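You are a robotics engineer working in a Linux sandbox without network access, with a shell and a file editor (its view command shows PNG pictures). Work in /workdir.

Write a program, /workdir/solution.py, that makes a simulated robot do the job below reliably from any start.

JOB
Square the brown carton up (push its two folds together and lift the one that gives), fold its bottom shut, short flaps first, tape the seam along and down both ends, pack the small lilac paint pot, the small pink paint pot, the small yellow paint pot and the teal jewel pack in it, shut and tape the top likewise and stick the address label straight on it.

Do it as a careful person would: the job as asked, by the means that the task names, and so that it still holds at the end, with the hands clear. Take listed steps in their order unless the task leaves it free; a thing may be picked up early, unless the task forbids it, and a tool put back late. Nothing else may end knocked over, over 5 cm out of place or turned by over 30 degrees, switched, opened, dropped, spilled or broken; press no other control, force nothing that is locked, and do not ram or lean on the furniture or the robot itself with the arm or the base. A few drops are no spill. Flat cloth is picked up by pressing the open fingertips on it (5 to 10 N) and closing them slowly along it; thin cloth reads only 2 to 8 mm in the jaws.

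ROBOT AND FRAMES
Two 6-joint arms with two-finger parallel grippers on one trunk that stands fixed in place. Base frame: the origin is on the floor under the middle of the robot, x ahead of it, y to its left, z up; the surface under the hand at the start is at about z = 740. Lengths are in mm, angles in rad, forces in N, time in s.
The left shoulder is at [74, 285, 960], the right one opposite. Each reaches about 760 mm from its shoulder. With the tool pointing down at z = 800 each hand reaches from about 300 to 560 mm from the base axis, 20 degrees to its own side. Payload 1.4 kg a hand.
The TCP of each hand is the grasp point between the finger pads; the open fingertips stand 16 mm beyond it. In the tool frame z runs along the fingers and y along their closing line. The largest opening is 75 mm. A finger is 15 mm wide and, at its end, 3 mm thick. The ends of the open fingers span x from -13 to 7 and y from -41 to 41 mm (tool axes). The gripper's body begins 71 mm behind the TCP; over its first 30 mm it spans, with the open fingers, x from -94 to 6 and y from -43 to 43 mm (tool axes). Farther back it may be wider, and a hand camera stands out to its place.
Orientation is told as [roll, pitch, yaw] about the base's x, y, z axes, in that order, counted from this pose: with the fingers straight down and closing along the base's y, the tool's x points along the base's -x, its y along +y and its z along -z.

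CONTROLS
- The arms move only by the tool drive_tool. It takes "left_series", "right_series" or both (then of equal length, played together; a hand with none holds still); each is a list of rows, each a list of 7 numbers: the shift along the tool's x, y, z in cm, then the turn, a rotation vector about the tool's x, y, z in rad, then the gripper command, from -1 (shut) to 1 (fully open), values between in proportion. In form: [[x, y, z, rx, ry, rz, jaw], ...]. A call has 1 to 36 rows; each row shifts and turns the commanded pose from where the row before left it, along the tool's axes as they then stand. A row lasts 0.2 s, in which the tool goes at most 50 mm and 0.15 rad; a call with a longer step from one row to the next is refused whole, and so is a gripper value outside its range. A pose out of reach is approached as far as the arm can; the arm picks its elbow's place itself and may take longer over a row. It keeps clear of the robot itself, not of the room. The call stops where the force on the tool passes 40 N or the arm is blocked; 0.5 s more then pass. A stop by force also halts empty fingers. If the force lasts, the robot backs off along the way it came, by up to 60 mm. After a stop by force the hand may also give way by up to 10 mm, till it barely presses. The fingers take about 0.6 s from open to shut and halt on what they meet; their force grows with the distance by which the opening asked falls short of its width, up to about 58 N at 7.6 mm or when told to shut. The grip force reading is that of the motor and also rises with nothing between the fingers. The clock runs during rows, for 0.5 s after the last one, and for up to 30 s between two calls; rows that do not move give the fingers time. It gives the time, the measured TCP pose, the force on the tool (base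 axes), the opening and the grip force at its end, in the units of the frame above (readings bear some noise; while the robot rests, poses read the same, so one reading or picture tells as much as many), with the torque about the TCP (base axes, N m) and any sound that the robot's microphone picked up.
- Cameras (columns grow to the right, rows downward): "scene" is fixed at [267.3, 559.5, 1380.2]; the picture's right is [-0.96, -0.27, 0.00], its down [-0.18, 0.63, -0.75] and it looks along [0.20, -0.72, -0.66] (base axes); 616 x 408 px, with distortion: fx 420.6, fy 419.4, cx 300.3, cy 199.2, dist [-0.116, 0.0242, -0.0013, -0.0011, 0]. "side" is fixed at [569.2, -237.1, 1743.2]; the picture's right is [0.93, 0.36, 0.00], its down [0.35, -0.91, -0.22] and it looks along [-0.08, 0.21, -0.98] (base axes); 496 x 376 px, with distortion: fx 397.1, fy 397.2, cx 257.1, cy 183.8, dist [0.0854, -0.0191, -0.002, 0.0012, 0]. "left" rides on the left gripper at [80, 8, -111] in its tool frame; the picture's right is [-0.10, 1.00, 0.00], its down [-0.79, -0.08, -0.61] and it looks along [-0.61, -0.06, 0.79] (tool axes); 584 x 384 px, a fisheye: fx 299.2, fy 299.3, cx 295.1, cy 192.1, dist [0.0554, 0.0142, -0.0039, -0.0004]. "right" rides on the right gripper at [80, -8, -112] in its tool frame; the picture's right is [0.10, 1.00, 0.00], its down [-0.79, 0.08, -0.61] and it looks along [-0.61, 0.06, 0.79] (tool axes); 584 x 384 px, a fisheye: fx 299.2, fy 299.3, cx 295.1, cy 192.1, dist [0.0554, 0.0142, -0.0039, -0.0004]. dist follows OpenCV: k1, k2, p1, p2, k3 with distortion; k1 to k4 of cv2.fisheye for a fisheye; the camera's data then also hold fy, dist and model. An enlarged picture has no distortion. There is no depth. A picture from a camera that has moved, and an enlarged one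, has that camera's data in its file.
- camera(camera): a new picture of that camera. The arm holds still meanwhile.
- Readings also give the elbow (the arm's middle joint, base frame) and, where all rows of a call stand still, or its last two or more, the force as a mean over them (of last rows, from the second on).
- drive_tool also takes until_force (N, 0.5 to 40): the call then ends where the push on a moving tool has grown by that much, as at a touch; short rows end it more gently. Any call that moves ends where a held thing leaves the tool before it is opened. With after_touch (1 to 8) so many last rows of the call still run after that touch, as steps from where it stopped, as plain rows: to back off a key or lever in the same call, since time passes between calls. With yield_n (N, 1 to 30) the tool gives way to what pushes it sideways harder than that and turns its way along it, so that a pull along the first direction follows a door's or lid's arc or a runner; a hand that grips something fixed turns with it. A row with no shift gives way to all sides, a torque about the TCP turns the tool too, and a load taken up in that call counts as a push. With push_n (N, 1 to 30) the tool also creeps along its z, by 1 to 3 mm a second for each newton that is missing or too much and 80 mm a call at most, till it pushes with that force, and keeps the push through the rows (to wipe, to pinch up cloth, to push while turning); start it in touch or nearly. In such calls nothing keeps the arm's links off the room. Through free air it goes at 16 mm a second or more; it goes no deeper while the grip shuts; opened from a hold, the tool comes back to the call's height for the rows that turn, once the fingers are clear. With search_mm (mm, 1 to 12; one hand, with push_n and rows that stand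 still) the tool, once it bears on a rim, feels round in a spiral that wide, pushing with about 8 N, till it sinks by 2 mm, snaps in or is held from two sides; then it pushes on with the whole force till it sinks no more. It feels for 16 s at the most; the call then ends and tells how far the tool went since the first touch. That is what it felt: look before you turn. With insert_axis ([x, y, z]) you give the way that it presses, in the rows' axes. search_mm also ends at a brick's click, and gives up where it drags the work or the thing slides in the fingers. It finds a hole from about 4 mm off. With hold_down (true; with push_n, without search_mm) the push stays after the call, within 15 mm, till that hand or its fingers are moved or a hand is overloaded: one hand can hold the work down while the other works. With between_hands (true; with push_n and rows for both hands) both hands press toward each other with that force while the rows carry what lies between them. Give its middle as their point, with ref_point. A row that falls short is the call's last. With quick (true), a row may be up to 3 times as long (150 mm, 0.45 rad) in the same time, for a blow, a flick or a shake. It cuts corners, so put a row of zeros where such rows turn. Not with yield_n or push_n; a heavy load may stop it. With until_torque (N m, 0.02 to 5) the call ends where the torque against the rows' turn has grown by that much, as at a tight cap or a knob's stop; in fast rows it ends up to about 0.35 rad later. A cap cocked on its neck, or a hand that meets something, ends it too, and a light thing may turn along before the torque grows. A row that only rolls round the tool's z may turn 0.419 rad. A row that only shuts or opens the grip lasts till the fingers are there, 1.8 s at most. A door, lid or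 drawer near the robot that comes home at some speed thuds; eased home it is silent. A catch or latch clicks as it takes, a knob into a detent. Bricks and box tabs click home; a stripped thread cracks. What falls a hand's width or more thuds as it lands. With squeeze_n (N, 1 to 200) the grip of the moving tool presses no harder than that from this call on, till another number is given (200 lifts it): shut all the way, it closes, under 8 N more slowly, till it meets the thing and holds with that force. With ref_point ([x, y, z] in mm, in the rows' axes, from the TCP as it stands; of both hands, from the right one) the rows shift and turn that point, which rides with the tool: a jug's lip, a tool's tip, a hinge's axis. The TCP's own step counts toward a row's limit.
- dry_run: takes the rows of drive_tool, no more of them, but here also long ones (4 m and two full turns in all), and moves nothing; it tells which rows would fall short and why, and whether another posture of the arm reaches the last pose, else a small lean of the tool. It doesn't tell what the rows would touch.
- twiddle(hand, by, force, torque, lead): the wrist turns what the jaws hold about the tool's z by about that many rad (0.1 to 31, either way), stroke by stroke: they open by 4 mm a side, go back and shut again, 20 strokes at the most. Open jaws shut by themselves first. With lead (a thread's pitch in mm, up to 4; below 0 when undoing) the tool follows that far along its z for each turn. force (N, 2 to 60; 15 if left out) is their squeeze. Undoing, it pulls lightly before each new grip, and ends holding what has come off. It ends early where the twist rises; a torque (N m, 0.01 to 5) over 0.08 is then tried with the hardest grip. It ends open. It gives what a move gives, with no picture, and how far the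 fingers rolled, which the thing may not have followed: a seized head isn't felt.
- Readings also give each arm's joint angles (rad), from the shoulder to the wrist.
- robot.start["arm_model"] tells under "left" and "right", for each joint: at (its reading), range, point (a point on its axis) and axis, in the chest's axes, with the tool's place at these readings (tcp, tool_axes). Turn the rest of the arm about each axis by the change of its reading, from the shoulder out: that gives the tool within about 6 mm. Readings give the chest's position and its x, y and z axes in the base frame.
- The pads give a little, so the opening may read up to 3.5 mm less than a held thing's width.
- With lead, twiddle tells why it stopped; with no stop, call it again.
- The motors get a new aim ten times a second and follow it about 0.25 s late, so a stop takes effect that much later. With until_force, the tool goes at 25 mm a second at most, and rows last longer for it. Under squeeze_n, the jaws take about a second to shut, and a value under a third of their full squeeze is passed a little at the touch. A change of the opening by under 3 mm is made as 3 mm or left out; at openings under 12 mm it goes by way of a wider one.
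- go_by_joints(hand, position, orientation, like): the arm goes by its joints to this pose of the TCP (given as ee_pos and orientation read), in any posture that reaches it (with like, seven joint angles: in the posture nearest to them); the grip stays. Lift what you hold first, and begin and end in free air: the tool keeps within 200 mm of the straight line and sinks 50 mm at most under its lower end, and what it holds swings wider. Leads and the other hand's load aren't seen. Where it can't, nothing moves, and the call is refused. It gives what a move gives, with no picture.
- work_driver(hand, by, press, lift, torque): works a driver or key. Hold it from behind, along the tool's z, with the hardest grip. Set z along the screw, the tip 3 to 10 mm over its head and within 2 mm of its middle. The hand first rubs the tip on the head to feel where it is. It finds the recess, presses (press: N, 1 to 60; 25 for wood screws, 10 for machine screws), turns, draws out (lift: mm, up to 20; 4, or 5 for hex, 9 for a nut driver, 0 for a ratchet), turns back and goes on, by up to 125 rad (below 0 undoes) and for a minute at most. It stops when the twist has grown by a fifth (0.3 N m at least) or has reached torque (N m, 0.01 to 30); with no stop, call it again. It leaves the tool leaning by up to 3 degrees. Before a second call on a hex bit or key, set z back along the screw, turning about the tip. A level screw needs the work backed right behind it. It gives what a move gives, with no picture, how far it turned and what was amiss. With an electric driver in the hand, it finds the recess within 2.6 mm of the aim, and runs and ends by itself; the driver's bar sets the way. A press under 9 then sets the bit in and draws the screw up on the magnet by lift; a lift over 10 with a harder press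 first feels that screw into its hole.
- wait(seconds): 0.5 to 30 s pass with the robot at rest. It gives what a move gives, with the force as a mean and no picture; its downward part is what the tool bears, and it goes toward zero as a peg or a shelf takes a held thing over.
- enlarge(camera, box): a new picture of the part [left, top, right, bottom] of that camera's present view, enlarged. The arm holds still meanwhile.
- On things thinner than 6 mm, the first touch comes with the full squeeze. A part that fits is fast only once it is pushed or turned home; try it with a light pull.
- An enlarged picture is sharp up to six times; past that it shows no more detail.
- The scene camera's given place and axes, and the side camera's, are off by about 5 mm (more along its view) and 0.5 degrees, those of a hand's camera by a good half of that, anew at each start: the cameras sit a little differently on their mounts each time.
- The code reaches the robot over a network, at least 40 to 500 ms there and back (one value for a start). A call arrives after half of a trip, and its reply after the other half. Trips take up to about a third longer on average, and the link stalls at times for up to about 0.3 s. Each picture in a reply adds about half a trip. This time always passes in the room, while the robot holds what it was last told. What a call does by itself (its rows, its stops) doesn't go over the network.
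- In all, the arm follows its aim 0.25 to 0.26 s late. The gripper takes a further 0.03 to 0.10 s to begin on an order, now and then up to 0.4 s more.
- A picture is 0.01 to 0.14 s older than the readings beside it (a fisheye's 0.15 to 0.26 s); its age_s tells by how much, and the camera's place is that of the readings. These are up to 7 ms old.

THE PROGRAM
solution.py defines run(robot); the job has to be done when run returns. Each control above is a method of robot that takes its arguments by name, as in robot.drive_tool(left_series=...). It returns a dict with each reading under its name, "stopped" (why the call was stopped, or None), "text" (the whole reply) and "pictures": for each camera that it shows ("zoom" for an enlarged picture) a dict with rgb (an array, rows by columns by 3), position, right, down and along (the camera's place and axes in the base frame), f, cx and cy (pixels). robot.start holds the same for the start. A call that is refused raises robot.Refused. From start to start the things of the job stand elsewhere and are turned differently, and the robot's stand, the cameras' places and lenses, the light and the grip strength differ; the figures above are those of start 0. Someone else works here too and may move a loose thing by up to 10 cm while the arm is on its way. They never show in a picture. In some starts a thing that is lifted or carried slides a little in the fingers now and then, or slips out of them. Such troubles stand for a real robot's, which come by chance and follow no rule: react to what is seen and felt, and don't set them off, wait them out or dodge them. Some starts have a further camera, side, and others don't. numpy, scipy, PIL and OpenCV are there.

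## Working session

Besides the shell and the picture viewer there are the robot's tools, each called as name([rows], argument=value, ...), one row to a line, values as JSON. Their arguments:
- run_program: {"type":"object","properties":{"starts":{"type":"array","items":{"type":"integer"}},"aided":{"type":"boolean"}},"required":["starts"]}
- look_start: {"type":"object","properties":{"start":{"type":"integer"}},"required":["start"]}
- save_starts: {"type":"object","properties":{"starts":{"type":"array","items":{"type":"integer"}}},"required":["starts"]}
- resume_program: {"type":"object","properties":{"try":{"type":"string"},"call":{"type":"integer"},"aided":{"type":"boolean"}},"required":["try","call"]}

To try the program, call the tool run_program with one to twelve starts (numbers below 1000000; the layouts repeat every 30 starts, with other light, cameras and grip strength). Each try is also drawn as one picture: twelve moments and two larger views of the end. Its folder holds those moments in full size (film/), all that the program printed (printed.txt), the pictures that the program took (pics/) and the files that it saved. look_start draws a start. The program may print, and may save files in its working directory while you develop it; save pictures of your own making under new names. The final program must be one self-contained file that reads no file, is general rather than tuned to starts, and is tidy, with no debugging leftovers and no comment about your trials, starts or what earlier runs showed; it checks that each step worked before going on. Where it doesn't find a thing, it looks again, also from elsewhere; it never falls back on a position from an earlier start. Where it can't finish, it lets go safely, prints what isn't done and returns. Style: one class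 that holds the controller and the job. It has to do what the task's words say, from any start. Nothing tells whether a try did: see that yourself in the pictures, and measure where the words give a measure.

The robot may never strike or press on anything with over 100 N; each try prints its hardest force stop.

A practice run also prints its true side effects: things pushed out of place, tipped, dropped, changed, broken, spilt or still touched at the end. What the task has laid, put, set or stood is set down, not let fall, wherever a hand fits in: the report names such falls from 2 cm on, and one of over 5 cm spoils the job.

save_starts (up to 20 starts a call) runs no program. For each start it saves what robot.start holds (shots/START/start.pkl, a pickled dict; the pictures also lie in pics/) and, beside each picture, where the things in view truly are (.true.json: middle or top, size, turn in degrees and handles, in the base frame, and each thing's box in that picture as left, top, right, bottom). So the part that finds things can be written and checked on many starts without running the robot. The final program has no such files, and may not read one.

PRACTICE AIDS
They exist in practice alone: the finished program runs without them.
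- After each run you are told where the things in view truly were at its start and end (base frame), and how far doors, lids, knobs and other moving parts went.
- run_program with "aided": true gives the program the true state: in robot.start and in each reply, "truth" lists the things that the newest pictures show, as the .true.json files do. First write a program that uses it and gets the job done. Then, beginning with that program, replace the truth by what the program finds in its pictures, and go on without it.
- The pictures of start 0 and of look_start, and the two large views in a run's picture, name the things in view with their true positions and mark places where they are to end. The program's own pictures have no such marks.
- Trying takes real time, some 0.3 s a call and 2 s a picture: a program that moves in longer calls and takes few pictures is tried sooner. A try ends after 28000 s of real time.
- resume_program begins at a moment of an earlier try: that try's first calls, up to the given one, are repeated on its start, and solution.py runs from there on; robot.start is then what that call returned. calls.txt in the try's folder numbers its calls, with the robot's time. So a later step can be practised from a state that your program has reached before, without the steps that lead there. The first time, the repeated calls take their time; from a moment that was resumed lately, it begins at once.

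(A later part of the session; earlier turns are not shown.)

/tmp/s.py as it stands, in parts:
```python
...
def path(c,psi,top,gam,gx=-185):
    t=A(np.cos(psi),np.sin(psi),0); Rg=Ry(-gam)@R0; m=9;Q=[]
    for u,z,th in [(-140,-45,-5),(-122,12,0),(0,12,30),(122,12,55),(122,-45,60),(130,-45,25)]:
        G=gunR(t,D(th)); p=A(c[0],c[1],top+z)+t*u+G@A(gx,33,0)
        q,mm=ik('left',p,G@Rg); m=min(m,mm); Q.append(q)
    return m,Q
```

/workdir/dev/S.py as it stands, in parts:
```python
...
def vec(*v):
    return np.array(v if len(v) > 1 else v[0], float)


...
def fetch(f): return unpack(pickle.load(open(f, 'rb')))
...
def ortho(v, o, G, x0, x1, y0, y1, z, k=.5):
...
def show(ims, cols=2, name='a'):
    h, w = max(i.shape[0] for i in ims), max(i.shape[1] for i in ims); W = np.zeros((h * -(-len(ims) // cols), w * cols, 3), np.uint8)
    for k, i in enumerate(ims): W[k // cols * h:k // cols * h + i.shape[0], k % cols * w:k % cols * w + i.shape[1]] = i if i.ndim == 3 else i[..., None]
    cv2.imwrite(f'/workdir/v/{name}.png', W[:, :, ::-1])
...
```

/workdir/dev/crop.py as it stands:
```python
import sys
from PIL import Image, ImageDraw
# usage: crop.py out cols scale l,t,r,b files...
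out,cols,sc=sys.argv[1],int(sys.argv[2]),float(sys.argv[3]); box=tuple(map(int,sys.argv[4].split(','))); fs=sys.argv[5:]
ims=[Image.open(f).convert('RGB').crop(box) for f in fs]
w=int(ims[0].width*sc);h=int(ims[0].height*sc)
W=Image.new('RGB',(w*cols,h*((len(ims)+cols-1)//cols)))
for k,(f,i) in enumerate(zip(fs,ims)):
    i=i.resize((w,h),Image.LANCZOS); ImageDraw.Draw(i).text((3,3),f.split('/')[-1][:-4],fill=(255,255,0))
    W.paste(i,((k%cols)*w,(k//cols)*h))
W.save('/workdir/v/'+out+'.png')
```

```bash
cd /workdir; cat src/k_pack.py src/g_goods.py src/l_label.py
```

```text
    # ------------------------------------------------------------ turning over and packing

    @staticmethod
    def flipping(hand, R):
        """Pinched near its near end, the carton swings down, is set on its far edge and rolls on onto its taped bottom."""
        out = vec(0, SIDE[hand], 0)

        def pinch(x, z, spin=0, gap=0, force=5.5):
            return touch(vec(x, 0, z) + out * (78.5 + gap), turn('y', spin) @ R, -out, -force * out)

        arc = [(-15 + 220 * s, TABLE + 220 * c, 10) for c, s, _ in map(heading, (10, 20, 30, 38))]
        return ([pinch(-85, 838, 0, 35, 0)], [pinch(-85, 826, 0, 12, 0)], [pinch(-85, 826)],
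                [pinch(-70, 880, -5), pinch(-40, 935, -15), pinch(-15, 972, -25), pinch(-15, 972, 10)],
                [pinch(*point) for point in (*arc, (125, 880, 10), (125, 838, 10))], [pinch(125, 838, 10, 0, 0), pinch(125, 845, 10, 40, 0)])

    def turning(self):
        return {h: (self.flipping, [(R,) for R in self.pinches(vec(0, SIDE[h], 0), bearing(vec(*WORK, 0) - BASE[h]) - 25)])
                for h in HANDS}

    def flip(self):
        for _ in range(3):
            self.set_up(25, range(-24, 25, 6), [self.turning()], sweep=50)
            plan, place = self.approach('carton', self.turning()), self.places['carton']
            self.follow(plan, 1, step=12)
            self.settle(*HANDS)
            self.follow(plan, 2, step=4, hold=2)
            self.follow(plan, 3, step=7, swing=.05, hold=3)
            if norm(self.pose('left')[0] - self.pose('right')[0]) < norm(self.goal['left'].p - self.goal['right'].p) - 18:
                self.move(**{h: shifted(self.goal[h], 40 * SIDE[h] * heading(place.yaw + 90), force=STILL) for h in HANDS})
                self.inspect('carton')
                continue
            self.follow(plan, 4, step=6, swing=.05, hold=3)
            self.follow(plan, 5, step=10)
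            self.note('carton', Place(place.at + 38 * heading(place.yaw), place.yaw, (RIM['top'], 90, 0, 0, 0, 0)))
            now = self.inspect('carton')
            if (now.at - place.at) @ heading(place.yaw) < 125:
                return
            self.note('carton', now._replace(shape=place.shape))
        raise Trouble('the carton does not turn over')

    @staticmethod
    def lowering(hand, slot, hold, sideways, tilt):
        """The hand goes into the carton nearly upright, and leans there so that what it holds comes down at a slot."""
        (foot, cargo), R = hold, lean(0, sideways, tilt)
        way = Way(vec(*slot, FLOOR + 3 - ((cargo[:, :3] - foot) @ R[2]).min()) - R @ foot, R, 0, STILL, cargo)
        down = [way._replace(p=vec(x, way.p[1] * share, way.p[2] + height), R=lean(0, sideways, upright))
                for x, share, height, upright in ((5, .3, 968 - way.p[2], 20), (6, .7, 88, 6), (9, .9, 58, 6), (way.p[0] - 1, 1, 36, tilt - 3))]
        return down[:1], down[1:], [way], [w._replace(jaw=56, cargo=NOTHING) for w in down[::-1]]

    def packing(self, slot, hold):
        """The task of setting one of the goods in the carton, in the styles that keep best off its walls."""
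        sides = [block(STILL, turn('z', angle), (half, -200, TABLE), (half + 99, 200, RIM['top'] + FLAP))
                 for angle, half in ((0, 110), (180, 110), (90, 75), (-90, 75))]

        def room_left(style):
            way, spheres = self.lowering('right', *style)[2][0], gripper(56)
            return room(np.c_[way.p + spheres[:, :3] @ way.R.T, spheres[:, 3]], sides).min()

        styles = [(slot, hold, math.copysign(sideways, slot[1]), tilt) for sideways in (17, 20) for tilt in range(9, 25, 3)]
        return {'right': (self.lowering, sorted(styles, key=room_left, reverse=True)[:2])}

    def lower_into(self, name, slot):
        """Take what the right hand holds down to a slot; returns the plan, or None if the thing is lost on the way."""
        for more in (0, 3, 6):
            task = self.packing(slot + more * np.sign(slot) * (1, .5), self.hold)
            plan = self.approach('carton', task)
            if not self.holds(name):
                return None
            self.follow(plan, 1, step=12)
            self.settle('right')
            self.follow(plan, 2, step=6)
            self.settle('right', tries=1)
            off = self.pose('right')[0] - plan['right'][2][0].p
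            if off[2] < 6 + more and norm(off[:2]) < 7 + more:
                return plan
            self.move(right=plan['right'][1][::-1] + plan['right'][0], step=14)
        raise Trouble(f'the {name} does not get down to the carton\'s floor')

    def put_in(self, name, side):
        slot = vec(31 if name == 'jewel pack' else 25, 35 * side)
        for _ in range(4):
            if self.access(name, 24) < 5:
                self.relocate(name, NOTHING, [])
            self.take(name)
            over = carried(self.places['carton'], self.lowering('right', *self.packing(slot, self.hold)['right'][1][0])[0])[0]
            plan = self.convey(name, over) and self.lower_into(name, slot)
            if plan:
                self.let_go()
                self.follow(plan, 3, step=14, hold=4)
                carton = self.places['carton']
                place, views = Place(carton.at + turn('z', carton.yaw) @ vec(*slot, FLOOR - TABLE), carton.yaw), self.pictures_of(self.middle('carton'))
                inside = fit(views, KINDS[name].model, place, (8, 10), 16).match > .35
                astray = None if inside else self.search(views, name, norm(MAP - carton.at) > 140)
                if astray is None:
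                    return self.packed.append(name)
                self.note(name, astray)
        raise Trouble(f'the {name} does not get into the carton')

    def pack(self):
        """The hand reaches only the carton's far half, so the carton is turned round between two pairs of goods."""
        def handiness(name):
            task = {'right': (self.grasping, self.grasps(name, self.places[name])[:12])}
            return min(self.rehearse(name, self.places[name], [task], floor=0)[0], 10) - norm(self.places[name].at - BASE['right']) / 100

        hold = hold_of(GOODS[0], Place(STILL, 0), self.grasping('right', GOODS[0], 0, 6)[2][0])
        for yaw, side in ((35, 1), (35, -1), (52, 1), (52, -1))[len(self.packed):]:
            self.set_up(yaw, (-10, 0, 10), [self.packing(vec(25, 35 * side), hold)], PACKING, overhang=35)
            self.put_in(max((name for name in GOODS if name not in self.packed), key=handiness), side)
            if len(self.packed) == 2:
                place = self.places['carton']
                self.note('carton', place._replace(yaw=place.yaw + 180, shape=(*place.shape[:2], *np.roll(place.shape[2:], 2))))

    # ------------------------------------------------------------ the goods

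    @staticmethod
    def grasping(hand, name, azimuth, tilt, sideways=0):
        R = lean(azimuth, sideways, tilt)
        way = Way(UP * 773, R, 64, STILL)
        if name == 'jewel pack':
            way = Way(UP * 758 - 9 * heading(azimuth - wrap(azimuth, 180)), R, min(66 + abs(wrap(azimuth, 180)) / 2, OPEN), STILL)
        above = shifted(way, UP * 55 - R[:, 2] * 15)
        return [above], [shifted(way, UP * 30)], [way], [shifted(way, UP * 22, jaw=0)]

    def grasps(self, name, place):
        """The styles in which to take a thing, the most upright first."""
        ahead = bearing(place.at - BASE['right']) - place.yaw
        if name == 'jewel pack':
            square = ahead - wrap(ahead, 180)
            styles = itertools.product([square + d for d in (0, 15, -15, 30, -30)] + [square + 180], range(-24, 61, 8), (0, 12, -12))
            cost = lambda azimuth, tilt, sideways: max(tilt, -2 * tilt) + 1.5 * abs(wrap(azimuth, 180)) + 1.5 * abs(sideways)
        else:
            styles = itertools.product([ahead + d for d in range(-75, 76, 15)], range(-18, 65, 6), (0, 15, -15))
            cost = lambda azimuth, tilt, sideways: max(tilt, -2 * tilt) + .15 * abs(azimuth - ahead) + 5 * abs(sideways)
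        return [(name, *style) for style in sorted(styles, key=lambda style: cost(*style))]

    def take(self, name, depth=0):
        """Pick up one of the goods."""
        for _ in range(4):
            self.stand_by('left')
            self.watch('right', self.middle(name), 230)
            place = self.locate(name, ['right'])
            task = {'right': (self.grasping, self.grasps(name, place))}
            if depth < 2:
                self.clear_for(name, task, depth + 1)
            plan = self.approach(name, task)
            self.follow(plan, 1, step=15)
            self.settle('right')
            self.follow(plan, 2, step=8)
            self.settle('right', tries=1)
            self.grip('right', 0, squeeze_n=14)
            place, (p, R) = self.places[name], self.pose('right')
            if 36 < self.width('right') < 52:
                if name == 'jewel pack':
                    place = place._replace(yaw=place.yaw + wrap(bearing(R[:, 1]) - 90 - place.yaw, 180))
                place = place._replace(at=place.at - R[:, 1] * (1, 1, 0) * ((self.middle(name) - p) @ R[:, 1]))
                self.hold = hold_of(name, place, (p, R))
                self.held, self.cargo['right'] = (name, R.T @ turn('z', place.yaw)), self.hold[1]
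                self.things.pop(name)
                self.follow(plan, 3, step=8, hold=2)
                if self.holds(name):
                    return
            else:
                self.grip('right', plan['right'][0][0].jaw)
                self.follow(plan, 0, step=15)
        raise Trouble(f'the {name} does not come up')

    def holds(self, name):
        """Whether the right hand still has it; if not, it is taken to lie under the hand."""
        if self.width('right') > 30:
            return True
        self.held = self.cargo['right'] = None
        self.move(right=shifted(self.goal['right'], UP * 50, jaw=OPEN))
        self.note(name, self.places[name]._replace(at=self.goal['right'].p * (1, 1, 0)))
        return False

    def let_go(self):
        self.grip('right', 56)
        self.held = self.cargo['right'] = None

    def free_spots(self, name, passed, blocks, toward):
        """Places for one of the goods, out of the way of some spheres and blocks, each after its cost."""
        spots = MAP[::5, ::5].reshape(-1, 3)
        reach = norm((spots - BASE['right'])[:, :2])
        spots = spots[(self.inset(spots) > 42) & (reach > 200) & (reach < 620)]
        probes = np.c_[spots + UP * 760, np.full(len(spots), 42 if name == 'jewel pack' else 24)]
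        others = [CHEST] + [b for other, parts in self.things.items() if other != name for b in parts]
        gap = np.min([clearance(probes, b) for b in others + blocks], 0)
        low = passed[passed[:, 2] - passed[:, 3] < 800]
        if len(low):
            gap = np.minimum(gap, (spatial.distance.cdist(probes[:, :2], low[:, :2]) - low[:, 3]).min(1) - probes[:, 3])
        reach = norm((spots - BASE['right'])[:, :2])
        cost = (4 * np.maximum(55 - gap, 0) + 2 * np.maximum(reach - 440, 0) + 2 * np.maximum(290 - reach, 0)
                + 3 * np.maximum(270 - norm(spots - vec(*WORK, 0)), 0) + .2 * norm(spots - toward))
        return [(cost[k], spots[k]) for k in np.argsort(cost) if gap[k] > 15][:60]

    def setting(self, name, passed, blocks):
        """The legs by which the right hand sets what it holds down at the best free spot."""
        old, R, best, least = self.places[name].at, self.pose('right')[1], None, math.inf
        for (cost, spot), swing in itertools.product(self.free_spots(name, passed, blocks, old) + [(900, old)], (0, 30, -30, 60, -60)):
            G = turn('z', bearing(spot - BASE['right']) - bearing(old - BASE['right']) + swing) @ R
            way = Way(spot + UP * TABLE - G @ self.hold[0], G, 0, STILL, NOTHING)
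            ways = shifted(way, UP * 55), shifted(way, UP * 14), shifted(way, UP * 1.5), shifted(way, UP * 50, jaw=56)
            floor = AMPLE - (least - cost) / 20
            with self.reserving(blocks):
                value = min(AMPLE, self.ease('right', [ways[0], ways[1]._replace(jaw=56), ways[3]], ('table', *HANDS), floor))
            if value > floor:
                best, least = [[way] for way in ways], cost + 20 * (AMPLE - value)
        return best

    def set_down(self, passed=NOTHING, blocks=()):
        """Set what the right hand holds down at a free spot; False if it is lost on the way."""
        name, axes = self.held
        plan = {'right': self.setting(name, passed, list(blocks))}
        if not self.convey(name, plan['right'][0][0]):
            return False
        self.follow(plan, 1, step=12)
        self.settle('right', tries=1)
        self.follow(plan, 2, step=5)
        p, R = self.pose('right')
        self.let_go()
        self.note(name, Place((p + R @ self.hold[0]) * (1, 1, 0), bearing(R @ axes[:, 0])))
        self.follow(plan, 3, step=15)
        return True

    def relocate(self, name, passed, blocks, depth=0):
        """Set one of the goods down elsewhere, within easy reach."""
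        for _ in range(3):
            self.take(name, depth)
            if self.set_down(passed, blocks):
                return
        raise Trouble(f'the {name} keeps slipping')

    def convey(self, name, way):
        """Carry what the right hand holds to a pose; False if it is lost on the way."""
        inward = unit((BASE['right'] - self.goal['right'].p) * (1, 1, 0))
        lifts = [shifted(self.goal['right'], UP * 35 + inward * back) for back in (0, 15, 30, -15)]
        self.move(right=max(lifts, key=lambda lift: min(5, self.ease('right', [lift], ['table']))), step=12)
        for via in self.route('right', way):
            for _ in range(3):
                if not self.holds(name):
                    return False
                if not self.move(right=via, step=30, by_joints=True):
                    break
        return self.holds(name)

    @contextlib.contextmanager
    def reserving(self, blocks):
        self.things['reserved'] = blocks
        try:
            yield
        finally:
            del self.things['reserved']

    def access(self, name, tilt=90):
        """The room that there is to take one of the goods with the hand tilted by no more than so much."""
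        styles = [style for style in self.grasps(name, self.places[name]) if style[2] <= tilt]
        return self.rehearse(name, self.places[name], [{'right': (self.grasping, styles)}], (*GOODS, 'blank'))[0]

    def gather(self):
        """While the blank lies flat, move those of the goods that would be hard to get at beside the standing carton."""
        places = self.usual(PACKING + (0, 1.6 * self.table.yaw), 50 - self.table.yaw / 2), self.usual(WORK + (25, 0), 25)
        blocks = [block(place.at, turn('z', place.yaw), (-120, -85, TABLE), (120, 85, 920)) for place in places]
        for name in sorted(GOODS, key=lambda name: norm(self.middle(name) - BASE['right'])):
            with self.reserving(blocks):
                later = self.access(name)
            if later < min(self.access(name) - 3, 9) or name in self.in_the_way(NOTHING, blocks):
                self.relocate(name, NOTHING, blocks)

    def make_room(self, passed, blocks, depth=0, spare=None):
        for name in self.in_the_way(passed, blocks):
            if name != spare:
                self.relocate(name, passed, blocks, depth)

    def clear_for(self, name, task, depth=0):
        if self.rehearse(name, self.places[name], [task])[0] < 3:
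            self.make_room(self.rehearse(name, self.places[name], [task], GOODS)[1], [], depth, spare=name)

    def position(self, name, mover, ideal, swings, tasks, feet, sweep=0):
        """Clear a place at which some tasks can be done, and have the mover bring a thing there."""
        for bonus in (70, 100, 130, 180, 250):
            station, stop = self.choose_station(name, ideal, swings, tasks, feet, sweep, bonus)
            way = self.on_the_way(name, self.places[name], stop, 0, 9) + self.on_the_way(name, stop, station, sweep, 9)
            self.make_room(self.rehearse(name, station, tasks, GOODS)[1], sum(way, []))
            if station is self.places[name]:
                return
            mover(stop)

    # ------------------------------------------------------------ the label

    @staticmethod
    def peeling(hand, azimuth, tilt):
        """The fingers, one over the other, take the end that stands off the feeder and draw the label up."""
        def tips(x, z, jaw):
            return tip_at(vec(x - 41, 0, 815 + z), aim(azimuth, tilt, -90), jaw=jaw)

        return ([tips(-36, 12, 30)], [tips(-26, 0, 30)], [tips(0, 0, 30)],
                [tips(x, z, 0) for x, z in ((3, 20), (8, 45), (14, 75), (14, 125))])

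    def sticking(self, hand, azimuth, tilt):
        """The label's free end touches the top first; a left fingertip wipes it down toward the right fingers."""
        def held(x, z, jaw=0):
            return tip_at(vec(x, -32, RIM['top'] + 1.7 + z), aim(azimuth, tilt, -90), jaw=jaw)

        def wiper(x, z=0, force=0):
            return tip_at(vec(x, -32, RIM['top'] + 3.7 + z), aim(azimuth, tilt), -force * UP)

        if hand == 'left':
            return [wiper(40, 150)], [wiper(40, 40), wiper(40, 8), wiper(40, 0, 6), wiper(10, 0, 6)]
        return ([held(-10, 125)], [held(-10, 72), held(-22, 52), held(-33, 28), held(-40, 6)],
                [held(-40, 12, 14)] * 4 + [held(-75, 16, 14), held(-120, 50, 14)])

    def labelling(self, azimuth=0):
        return {'left': (self.sticking, [(swing, tilt) for swing in (-90, -115, -135, -70) for tilt in (65, 50, 35)]),
                'right': (self.sticking, [(azimuth, 55)])}

    def peel(self):
        """Take the label off its feeder, and note the hand's azimuth, counted from the label's length."""
        task = {'right': (self.peeling, [(azimuth, tilt) for azimuth in (0, -12, 12, -24, 24, -36, 36) for tilt in (65, 55, 75, 48)])}
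        self.clear_for('label', task)
        for _ in range(3):
            plan, place = self.approach('label', task), self.places['label']
            self.follow(plan, 1, step=8)
            self.settle('right')
            self.follow(plan, 2, step=6)
            self.settle('right')
            self.grip('right', 0, squeeze_n=200)
            azimuth = wrap(bearing(self.pose('right')[1][:, 2]) - place.yaw)
            self.follow(plan, 3, step=5, hold=4)
            if fit([self.look(name) for name in self.fixed], KINDS['label'].model, place, (1, 1)).match < .3:
                self.cargo['right'] = np.vstack([beads(4, (x, 0, 16), (x, y, z)) for x in (-38, 38) for y, z in ((0, 115), (-80, 75))])
                self.label_azimuth = azimuth
                return
        raise Trouble('the label does not come off its feeder')

    def stick_label(self):
        if self.label_azimuth is None:
            self.set_up(25, range(-24, 25, 6), [self.labelling()])
            self.peel()
        elif self.cargo['right'] is None:
            raise Trouble('there is no second label to put it right with')
        task = self.labelling(self.label_azimuth)
        plan = self.approach('carton', {'right': task['right']})
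        self.settle('right')
        self.follow(plan, 1, ['right'], step=5, hold=1)
        self.cargo['right'] = None
        plan['left'] = self.styled('left', self.places['carton'], *task['left'], ['carton'])[0]
        self.travel(left=plan['left'][0][0])
        self.follow(plan, 1, ['left'], step=7, hold=1)
        self.follow(plan, 2, ['right'], step=5)
        wiped = shifted(self.goal['left'], -55 * heading(self.places['carton'].yaw))
        self.move(left=wiped, step=6, hold=2)
        self.move(left=[shifted(wiped, lift * UP, force=STILL) for lift in (0, 60)], step=12)
        carton = self.inspect('carton')
        wanted = Place(carton.at + turn('z', carton.yaw) @ vec(0, -32, RIM['top'] + 2 - 815.5), carton.yaw)
        stuck = fit(self.pictures_of(self.middle('carton')), KINDS['label'].model, wanted, (12, 6))
        if stuck.match < .3 or abs(stuck.yaw - carton.yaw) > 10:
            raise Trouble('the label does not lie straight on the carton')
```

```bash
cd /workdir; cat dev/lg.sh; awk '/saved turn over/{f=1} f' runs/093_start0/log.txt | head -40 | sed 's/\. / /g; s/\.\]/]/g; s/\[ */[/g; s/  */ /g' | cut -c1-220; echo; awk '/saved shut top/{f=1} f' runs/093_start0/log.txt | head -40 | sed 's/\. / /g; s/\.\]/]/g; s/\[ */[/g; s/  */ /g' | cut -c1-200
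```

```text
#!/bin/bash
# lg.sh run_start [from-line-regex] [width] : compact log
sed -n "/${2:-saved mapped}/,\$p" /workdir/runs/$1/log.txt | grep -v "^  File\|^    *[~^]\+$" | sed 's/\. / /g; s/\.\]/]/g; s/\[ */[/g; s/  */ /g; s/\.0\b//g' | cut -c1-${3:-130}
== saved turn over at call 451 t 709.5
#451 t710 > pack
#451 t710 >> choose_station carton (380 -40 35°) 0 70
 station (380 -40 35°) 
#451 t710 >> bring (380 -40 35°)
#457 saw carton (433 29 24°) [843 90 0 0 2 1] m0.59 err [-2.3 4.9] -0.4°
#457 T: bb=90 fb=90 lb=92 rb=91 ([435.0, 24.0, 748.0], 24.0) 90
#458 leg 1 l err [-3 3 1] F [-3 1 1] w0 r err [-6 -0 -2] F [5 0 -0] w0 
#459 T: bb=90 fb=90 lb=92 rb=91 ([435.0, 24.0, 748.0], 24.0) 90
#461 leg 2 l err [4 0 4] F [-8 9 4] w0 r err [2 -2 -2] F [7 -6 -0] w0 
#462 T: bb=90 fb=90 lb=92 rb=91 ([437.0, 24.0, 748.0], 24.0) 90
#463 leg 3 l err [-1 -3 4] F [-0 3 -1] w0 r err [5 -2 -1] F [8 -2 -2] w0 
#464 T: bb=90 fb=90 lb=92 rb=91 ([381.0, -48.0, 748.0], 38.0) 90
#465 leg 4 l err [-2 4 -3] F [2 -3 -2] w0 r err [1 0 3] F [-6 1 2] w0 
#466 T: bb=90 fb=90 lb=92 rb=91 ([378.0, -47.0, 748.0], 37.0) 90
#470 saw carton (379 -41 35°) [843 89 -0 3 -5 -2] m0.67 err [0.7 6.4] -1.6°
#470 T: bb=90 fb=90 lb=92 rb=91 ([378.0, -47.0, 748.0], 37.0) 90
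#470 t731 >> choose_station carton (380 -40 35°) 0 100
 station (379 -41 35°) stay
#470 t731 >> put_in jewel pack 1
#470 t731 >>> take jewel pack
#475 saw jewel pack (361 -324 87°) m0.72 err [-2.8 1.3] 0.1°
#479 saw jewel pack (359 -324 88°) m0.73 err [-4.6 1.3] 0.9°
#480 leg 1 r err [-8 1 -1] F [0 1 2] w66 
#482 leg 2 r err [-3 1 6] F [-3 -1 14] w66 
#484 note: 'stopped in row 1 (right hand): the force on the tool passed its limit at 40 N (the readings are from after the stop); the commanded pose is now the measured one' stopped in row 1 (right hand): the force on th
#486 leg 0 r err [4 -1 -1] F [-1 -1 -2] w66 
#490 saw jewel pack (357 -323 89°) m0.77 err [-3 2.3] 0.7°
#494 saw jewel pack (358 -323 88°) m0.86 err [-2.3 1.6] -0.2°
#495 leg 1 r err [-7 -1 -1] F [-0 -1 2] w66 
#498 leg 2 r err [-7 2 1] F [-2 -1 6] w66 
#501 leg 3 r err [-1 -0 -2] F [-0 1 -4] w44 
#501 t770 >>> convey jewel pack
#505 t778 >>> lower_into jewel pack
#510 saw carton (378 -44 37°) [843 89 2 0 -1 -0] m0.67 err [-0 3.5] -0.4°
#510 T: bb=90 fb=90 ([378.0, -47.0, 748.0], 37.0) 90
#511 leg 1 r err [-3 -4 -1] F [0 -0 0] w44 
#512 T: bb=90 fb=90 lb=92 rb=91 ([378.0, -47.0, 748.0], 37.0) 90
#515 leg 2 r err [-3 -1 0] F [1 -0 2] w44 
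#516 T: bb=90 fb=90 lb=91 rb=90 ([378.0, -46.0, 748.0], 37.0) 90

== saved shut top at call 894 t 1267.1
#894 t1267 > stick_label
#894 t1267 >> choose_station carton (400 20 25°) 0 70
 station (404 11 22°) stay
#894 t1267 >> peel
#900 saw label (570 -287 -1°) m0.79 err [-3.8 1.5] 0.1°
#901 leg 1 r err [1 4 1] F [-1 -0 3] w32 
#902 T: fb=90 bt=90 ft=90 lt=93 rt=92 None 90
#905 leg 2 r err [3 -1 6] F [-2 1 2] w32 
#906 T: fb=90 bt=90 ft=90 lt=93 rt=92 None 90
#910 leg 3 r err [-0 2 -3] F [-1 0 -4] w0 
#911 T: fb=90 bt=90 ft=90 lt=93 rt=92 None 90
#918 t1293 >>> inspect label
#942 saw label (566 -284 -1°) m0.30 err [35.2 2.7] 0.2°
#943 saw label (566 -284 -1°) m0.30 err [35.2 2.7] 0.2°
#944 leg 1 r err [1 2 1] F [-1 -2 3] w30 
#945 T: bt=90 ft=90 lt=93 rt=92 None 90
#948 leg 2 r err [2 2 5] F [-3 0 4] w30 
#949 T: bt=90 ft=90 lt=93 rt=92 None 90
#953 leg 3 r err [-1 1 -3] F [-0 0 -3] w0 
#954 T: bt=90 ft=90 lt=93 rt=92 None 90
#962 saw carton (403 11 23°) [843 88 85 90 84 79] m0.74
#962 T: rb=89 bt=90 ft=90 lt=93 rt=92 None 90
#965 leg 1 r err [1 3 8] F [-0 -1 5] w0 
#966 T: rb=89 bt=90 ft=90 lt=93 rt=92 None 90
#968 leg 1 l err [12 0 5] F [4 -2 5] w0 
#969 T: rb=89 bt=90 ft=90 lt=93 rt=91 None 90
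#970 leg 2 r err [-1 3 -1] F [2 3 -1] w14 
#971 T: rb=89 bt=90 ft=90 lt=93 rt=91 None 90
#973 t1372 >> inspect carton
#979 saw carton (364 -6 20°) [843 89 84 90 84 80] m0.74
#979 T: bt=90 ft=90 lt=93 rt=90 None 90
== saved stick on at call 983 t 1378.9
#983 t1379 > return_gun
#983 t1379 >> inspect tape gun
#988 saw tape gun (411 470 69°) m0.91 err [-0.7 2.7] -0.6°
#988 t1388 >> swing_gun (615 295 8°)
#988 t1388 >>> grasp_gun
#993 saw tape gun (409 474 70°) m0.85 err [-2.5 6.9] -0.0°
#994 leg 1 l err [-7 1 -7] F [-0 -0 2] w55 
```

```bash
cd /workdir; cat dev/at.py; ls runs/093_start0/pics | awk -F_ '$1>=900' | grep png | tr '\n' ' ' | cut -c1-1200; sed -n '895,985p' runs/093_start0/calls.txt | cut -c1-60 | tr '\n' ';' | cut -c1-2500
```

```text
"""at.py run out cols scale l,t,r,b call... : pictures taken by these calls"""
import sys,re,os,subprocess
run=sys.argv[1]; calls=[l.split() for l in open(f'/workdir/runs/{run}/calls.txt') if l[0].isdigit()]
pics=sorted((f for f in os.listdir(f'/workdir/runs/{run}/pics') if f.endswith('png') and not f.startswith('000')),key=lambda f:int(f.split('_')[0]))
shots=[int(c[0]) for c in calls if c[3] in('camera','enlarge')][-len(pics):]; m=dict(zip(shots,pics))
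fs=[f'/workdir/runs/{run}/pics/'+m[int(c)] for c in sys.argv[6:]]
subprocess.run(['python3','/workdir/dev/crop.py',*sys.argv[2:6],*fs])
1000_left.png 1001_right.png 1002_scene.png 1003_side.png 1004_left.png 1005_right.png 1007_scene.png 1008_side.png 1009_left.png 1010_right.png 1013_scene.png 1014_side.png 1015_left.png 1017_scene.png 1021_scene.png 1032_scene.png 1033_side.png 1034_left.png 1035_right.png 1037_scene.png 1038_side.png 1039_left.png 1040_right.png 1043_scene.png 1044_side.png 1046_right.png 1049_left.png 913_scene.png 914_side.png 915_left.png 916_right.png 919_scene.png 920_side.png 921_left.png 922_right.png 924_scene.png 928_scene.png 933_scene.png 934_scene.png 935_side.png 937_scene.png 938_side.png 939_left.png 940_right.png 943_scene.png 944_side.png 945_left.png 946_right.png 949_scene.png 950_side.png 951_left.png 952_right.png 955_scene.png 956_side.png 957_left.png 958_right.png 961_scene.png 962_side.png 963_left.png 964_right.png 967_scene.png 971_scene.png 976_scene.png 977_scene.png 978_side.png 981_scene.png 982_side.png 983_left.png 984_right.png 988_scene.png 991_scene.png 993_scene.png 998_scene.png 999_side.png 
895 1269.9 s drive_tool;896 1274.0 s drive_tool;897 1274.1 s camera;898 1274.2 s camera;899 1274.3 s camera;900 1274.4 s camera;901 1275.4 s drive_tool;902 1275.5 s camera;903 1276.5 s drive_tool;904 1277.5 s drive_tool;905 1279.0 s drive_tool;906 1279.1 s camera;907 1280.2 s drive_tool;908 1281.1 s drive_tool;909 1282.9 s drive_tool;910 1289.9 s drive_tool;911 1289.9 s camera;912 1290.1 s camera;913 1290.2 s camera;914 1292.7 s drive_tool;915 1292.8 s camera;916 1292.8 s camera;917 1293.0 s camera;918 1293.1 s camera;919 1298.6 s drive_tool;920 1303.2 s drive_tool;921 1303.2 s camera;922 1303.3 s camera;923 1303.4 s camera;924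 1303.5 s camera;925 1305.5 s drive_tool;926 1307.0 s drive_tool;927 1307.1 s camera;928 1307.2 s camera;929 1307.3 s camera;930 1307.4 s camera;931 1309.3 s drive_tool;932 1311.0 s drive_tool;933 1311.1 s camera;934 1311.2 s camera;935 1311.3 s camera;936 1311.4 s camera;937 1313.6 s drive_tool;938 1315.8 s drive_tool;939 1315.8 s camera;940 1315.9 s camera;941 1316.0 s camera;942 1316.1 s camera;943 1320.4 s drive_tool;944 1321.4 s drive_tool;945 1321.4 s camera;946 1322.4 s drive_tool;947 1323.4 s drive_tool;948 1325.0 s drive_tool;949 1325.0 s camera;950 1326.0 s drive_tool;951 1327.0 s drive_tool;952 1328.8 s drive_tool;953 1335.8 s drive_tool;954 1335.8 s camera;955 1335.9 s camera;956 1336.0 s camera;957 1340.7 s drive_tool;958 1343.5 s drive_tool;959 1343.5 s camera;960 1343.6 s camera;961 1343.7 s camera;962 1343.8 s camera;963 1344.9 s drive_tool;964 1345.9 s drive_tool;965 1352.0 s drive_tool;966 1352.1 s camera;967 1355.3 s drive_tool;968 1361.8 s drive_tool;969 1361.8 s camera;970 1367.4 s drive_tool;971 1367.5 s camera;972 1370.5 s drive_tool;973 1372.5 s drive_tool;974 1375.3 s drive_tool;975 1378.9 s drive_tool;976 1379.0 s camera;977 1379.1 s camera;978 1379.2 s camera;979 1379.3 s camera;980 1383.9 s camera;981 1384.0 s camera;982 1384.1 s camera;983 1384.2 s camera;984 1387.7 s drive_tool;985 1387.7 s camera;
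```

```bash
cd /workdir; cat dev/crop.py | head -20; cd v; python3 - <<'E'
import sys; sys.path.insert(0,'../dev')
from S import *
import glob
ims=[]
for n in (897,898,899,900,912,913,915,916,917,918,955,956):
    f=glob.glob(f'../runs/093_start0/views/{n:03d}_*')[0]; v,T=fetch(f)
    print(n,f.split('_')[-1],T.get('address label',{}).get('centre'),T.get('address label',{}).get('yaw'))
    if 'left' in f: continue
    ims.append(ortho(v,vec(570,-287,0),np.eye(3),-160,120,-100,100,815,.8))
show(ims,3)
E
```

```text
import sys
from PIL import Image, ImageDraw
# usage: crop.py out cols scale l,t,r,b files...
out,cols,sc=sys.argv[1],int(sys.argv[2]),float(sys.argv[3]); box=tuple(map(int,sys.argv[4].split(','))); fs=sys.argv[5:]
ims=[Image.open(f).convert('RGB').crop(box) for f in fs]
w=int(ims[0].width*sc);h=int(ims[0].height*sc)
W=Image.new('RGB',(w*cols,h*((len(ims)+cols-1)//cols)))
for k,(f,i) in enumerate(zip(fs,ims)):
    i=i.resize((w,h),Image.LANCZOS); ImageDraw.Draw(i).text((3,3),f.split('/')[-1][:-4],fill=(255,255,0))
    W.paste(i,((k%cols)*w,(k//cols)*h))
W.save('/workdir/v/'+out+'.png')
897 scene.pkl [574.0, -289.0, 815.0] -91.0
898 side.pkl [574.0, -289.0, 815.0] -91.0
899 left.pkl [574.0, -289.0, 815.0] -91.0
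900 right.pkl [574.0, -289.0, 815.0] -91.0
912 scene.pkl [578.0, -286.0, 911.0] -90.0
913 side.pkl [578.0, -286.0, 911.0] -90.0
915 scene.pkl [531.0, -287.0, 815.0] -91.0
916 side.pkl [531.0, -287.0, 815.0] -91.0
917 left.pkl [531.0, -287.0, 815.0] -91.0
918 right.pkl [531.0, -287.0, 815.0] -91.0
955 scene.pkl [541.0, -284.0, 934.0] -90.0
956 side.pkl [541.0, -284.0, 934.0] -90.0
```

View /workdir/v/a.png

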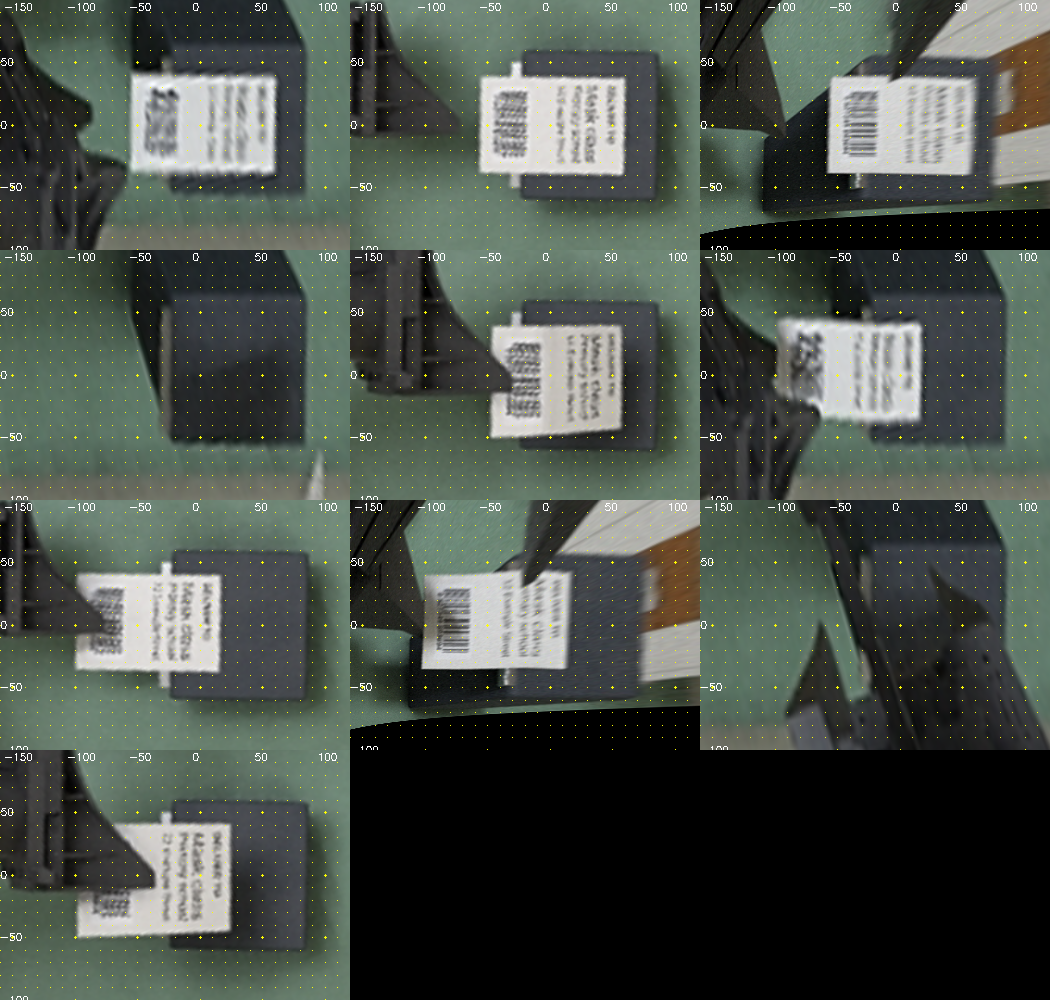

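```bash
cd /workdir/v; for r in 0 1 4 7 17 21 26; do echo "== $r"; awk '/saved shut top/{f=1} /saved stick on/{f=0} f' ../runs/093_start$r/log.txt | grep -E 'saw|leg|inspect|station|bring' | sed 's/\. / /g; s/\.\]/]/g; s/\[ */[/g; s/  */ /g; s/\[84[^]]*\]//' | cut -c1-70 | tr '\n' ';' | cut -c1-900; echo; done; python3 - <<'E'
import sys; sys.path.insert(0,'../dev')
from S import *
import glob
for r in (0,1,4,7,17,21,26):
    fs=sorted(glob.glob(f'../runs/093_start{r}/views/*'),key=lambda f:int(f.split('/')[-1].split('_')[0]))
    for f in fs[::-1]:
        v,T=fetch(f)
        if 'address label' in T: print(r,T['address label']); break
E
```

```text
== 0
#894 t1267 >> choose_station carton (400 20 25°) 0 70; station (404 11 22°) stay;#900 saw label (570 -287 -1°) m0.79 err [-3.8 1.5] 0.1°;#901 leg 1 r err [1 4 1] F [-1 -0 3] w32 ;#905 leg 2 r err [3 -1 6] F [-2 1 2] w32 ;#910 leg 3 r err [-0 2 -3] F [-1 0 -4] w0 ;#918 t1293 >>> inspect label;#942 saw label (566 -284 -1°) m0.30 err [35.2 2.7] 0.2°;#943 saw label (566 -284 -1°) m0.30 err [35.2 2.7] 0.2°;#944 leg 1 r err [1 2 1] F [-1 -2 3] w30 ;#948 leg 2 r err [2 2 5] F [-3 0 4] w30 ;#953 leg 3 r err [-1 1 -3] F [-0 0 -3] w0 ;#962 saw carton (403 11 23°)  m0.74;#965 leg 1 r err [1 3 8] F [-0 -1 5] w0 ;#968 leg 1 l err [12 0 5] F [4 -2 5] w0 ;#970 leg 2 r err [-1 3 -1] F [2 3 -1] w14 ;#973 t1372 >> inspect carton;#979 saw carton (364 -6 20°)  m0.74;

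== 1
#794 t1292 >> choose_station carton (400 3 25°) 0 70; station (397 -9 17°) stay;#800 saw label (558 -360 31°) m0.73 err [-4.3 -1.4] -0.0°;#801 leg 1 r err [-1 -0 -2] F [-2 -1 4] w30 ;#804 leg 2 r err [2 0 3] F [-3 -1 3] w30 ;#809 leg 3 r err [-2 1 -5] F [-0 -0 -3] w0 ;#817 saw carton (398 -10 17°)  m0.71;#820 leg 1 r err [2 0 8] F [-0 0 5] w0 ;#823 leg 1 l err [-2 -6 7] F [4 -2 6] w0 ;#825 leg 2 r err [-1 -1 -4] F [2 3 -0] w14 ;#828 t1354 >> inspect carton;#834 saw carton (398 -9 17°)  m0.75;

== 4
#970 t1373 >> choose_station carton (400 20 25°) 0 70; station (425 38 25°) stay;#976 saw label (765 21 29°) m0.86 err [-2.5 -3.1] -0.2°;#977 leg 1 r err [1 -1 7] F [-8 -4 2] w30 ;#981 leg 2 r err [1 -1 9] F [-8 -4 3] w30 ;#986 leg 3 r err [1 -3 -16] F [-2 -1 -3] w0 ;#994 saw carton (425 39 25°)  m0.70;#997 leg 1 r err [3 1 8] F [1 -1 4] w0 ;#1000 leg 1 l err [5 -1 7] F [3 0 6] w0 ;#1002 leg 2 r err [1 -2 -2] F [2 2 -2] w14 ;#1005 t1431 >> inspect carton;#1011 saw carton (424 36 25°)  m0.87;

== 7
#790 t1261 >> choose_station carton (400 3 25°) 0 70; station (404 -19 20°) stay;#796 saw label (502 -279 6°) m0.81 err [-8 3.6] 0.5°;#797 leg 1 r err [-3 1 1] F [-2 -0 2] w30 ;#800 leg 2 r err [1 2 1] F [-3 0 2] w30 ;#805 leg 3 r err [-3 -3 0] F [-0 -0 -3] w0 ;#813 saw carton (404 -18 21°)  m0.83;#816 leg 1 r err [-3 2 9] F [1 -1 4] w0 ;#819 leg 1 l err [-1 -8 5] F [4 -0 7] w0 ;#821 leg 2 r err [-5 2 1] F [1 3 -2] w14 ;#824 t1321 >> inspect carton;#830 saw carton (403 -20 20°)  m0.87;

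== 17
#821 t1554 >> choose_station carton (400 2 25°) 0 70; station (402 -1 25°) stay;#827 saw label (570 -389 -22°) m0.81 err [7.1 -1.2] 0.0°;#828 leg 1 r err [1 2 -1] F [-3 0 4] w30 ;#832 leg 2 r err [3 3 4] F [-4 1 4] w30 ;#837 leg 3 r err [-1 1 -4] F [-0 0 -3] w0 ;#845 saw carton (401 -0 25°)  m0.67;#848 leg 1 r err [3 2 7] F [1 -1 4] w0 ;#851 leg 1 l err [0 -2 5] F [3 -1 6] w0 ;#853 leg 2 r err [0 2 -1] F [2 2 -1] w14 ;#856 t1627 >> inspect carton;#862 saw carton (402 -2 25°)  m0.79;

== 21
#1087 t1917 >> choose_station carton (400 20 25°) 0 70; station (400 45 25°) ;#1087 t1917 >> bring (400 45 25°);#1093 saw carton (402 28 21°)  m0.82;#1094 leg 1 l err [-3 -1 -3] F [-2 2 1] w0 r err [-5 -1 -1] F [1 -1 2];#1097 leg 2 l err [2 2 -0] F [-8 10 4] w0 r err [-1 -3 -2] F [6 -6 2] ;#1099 leg 3 l err [0 3 -1] F [0 2 -0] w0 r err [4 1 -0] F [-2 -6 -1] w;#1101 leg 4 l err [-4 1 -4] F [3 -2 -3] w0 r err [-1 1 0] F [-6 -1 1] ;#1106 saw carton (403 46 27°)  m0.79;#1106 t1939 >> choose_station carton (400 20 25°) 0 100; station (403 46 27°) stay;#1112 saw label (742 13 45°) m0.87 err [-6.1 0.4] -0.1°;#1113 leg 1 r err [-2 1 2] F [-6 -3 2] w30 ;#1117 leg 2 r err [-2 0 -2] F [-7 -4 3] w30 ;#1122 leg 3 r err [-1 -1 -10] F [-2 -2 -3] w0 ;#1130 saw carton (401 48 28°)  m0.72;#1133 leg 1 r err [0 2 5] F [1 -0 5] w0 ;#1136 leg 1 l err [1 -5 6] F [2 -1 6] w0 ;#1138 leg 2 r err [-3 0 -0] F [2 2 

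== 26
#1370 t1919 >> choose_station carton (400 19 25°) 0 70; station (399 21 22°) stay;#1376 saw label (573 -298 18°) m0.82 err [1.1 -1.2] -0.3°;#1377 leg 1 r err [2 -7 -2] F [-2 -0 4] w30 ;#1381 leg 2 r err [3 1 2] F [-3 -1 3] w30 ;#1386 leg 3 r err [-1 -5 -7] F [0 -1 -4] w0 ;#1394 saw carton (399 22 22°)  m0.74;#1397 leg 1 r err [3 -3 9] F [0 -1 4] w0 ;#1400 leg 1 l err [6 1 6] F [3 -1 6] w0 ;#1402 leg 2 r err [1 -3 -0] F [2 3 -1] w14 ;#1405 t1977 >> inspect carton;#1411 saw carton (398 22 21°)  m0.81;

0 {'name': 'address label', 'centre': [341.0, -52.0, 845.0], 'size': [76.0, 114.0, 0.0], 'yaw': -72.0, 'tilt': 0, 'foot_top_z': [845.0, 845.0]}
1 {'name': 'address label', 'centre': [416.0, -41.0, 845.0], 'size': [76.0, 114.0, 0.0], 'yaw': -77.0, 'tilt': 0, 'foot_top_z': [844.0, 847.0]}
4 {'name': 'address label', 'centre': [441.0, 14.0, 845.0], 'size': [76.0, 114.0, 0.0], 'yaw': -63.0, 'tilt': 0, 'foot_top_z': [844.0, 846.0]}
7 {'name': 'address label', 'centre': [422.0, -50.0, 845.0], 'size': [76.0, 114.0, 0.0], 'yaw': -69.0, 'tilt': 0, 'foot_top_z': [844.0, 846.0]}
17 {'name': 'address label', 'centre': [410.0, -29.0, 846.0], 'size': [76.0, 114.0, 0.0], 'yaw': -66.0, 'tilt': 0, 'foot_top_z': [844.0, 847.0]}
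21 {'name': 'address label', 'centre': [420.0, 18.0, 845.0], 'size': [76.0, 114.0, 0.0], 'yaw': -62.0, 'tilt': 0, 'foot_top_z': [844.0, 845.0]}
26 {'name': 'address label', 'centre': [413.0, -9.0, 845.0], 'size': [76.0, 114.0, 0.0], 'yaw': -69.0, 'tilt': 0, 'foot_top_z': [844.0, 845.0]}
```

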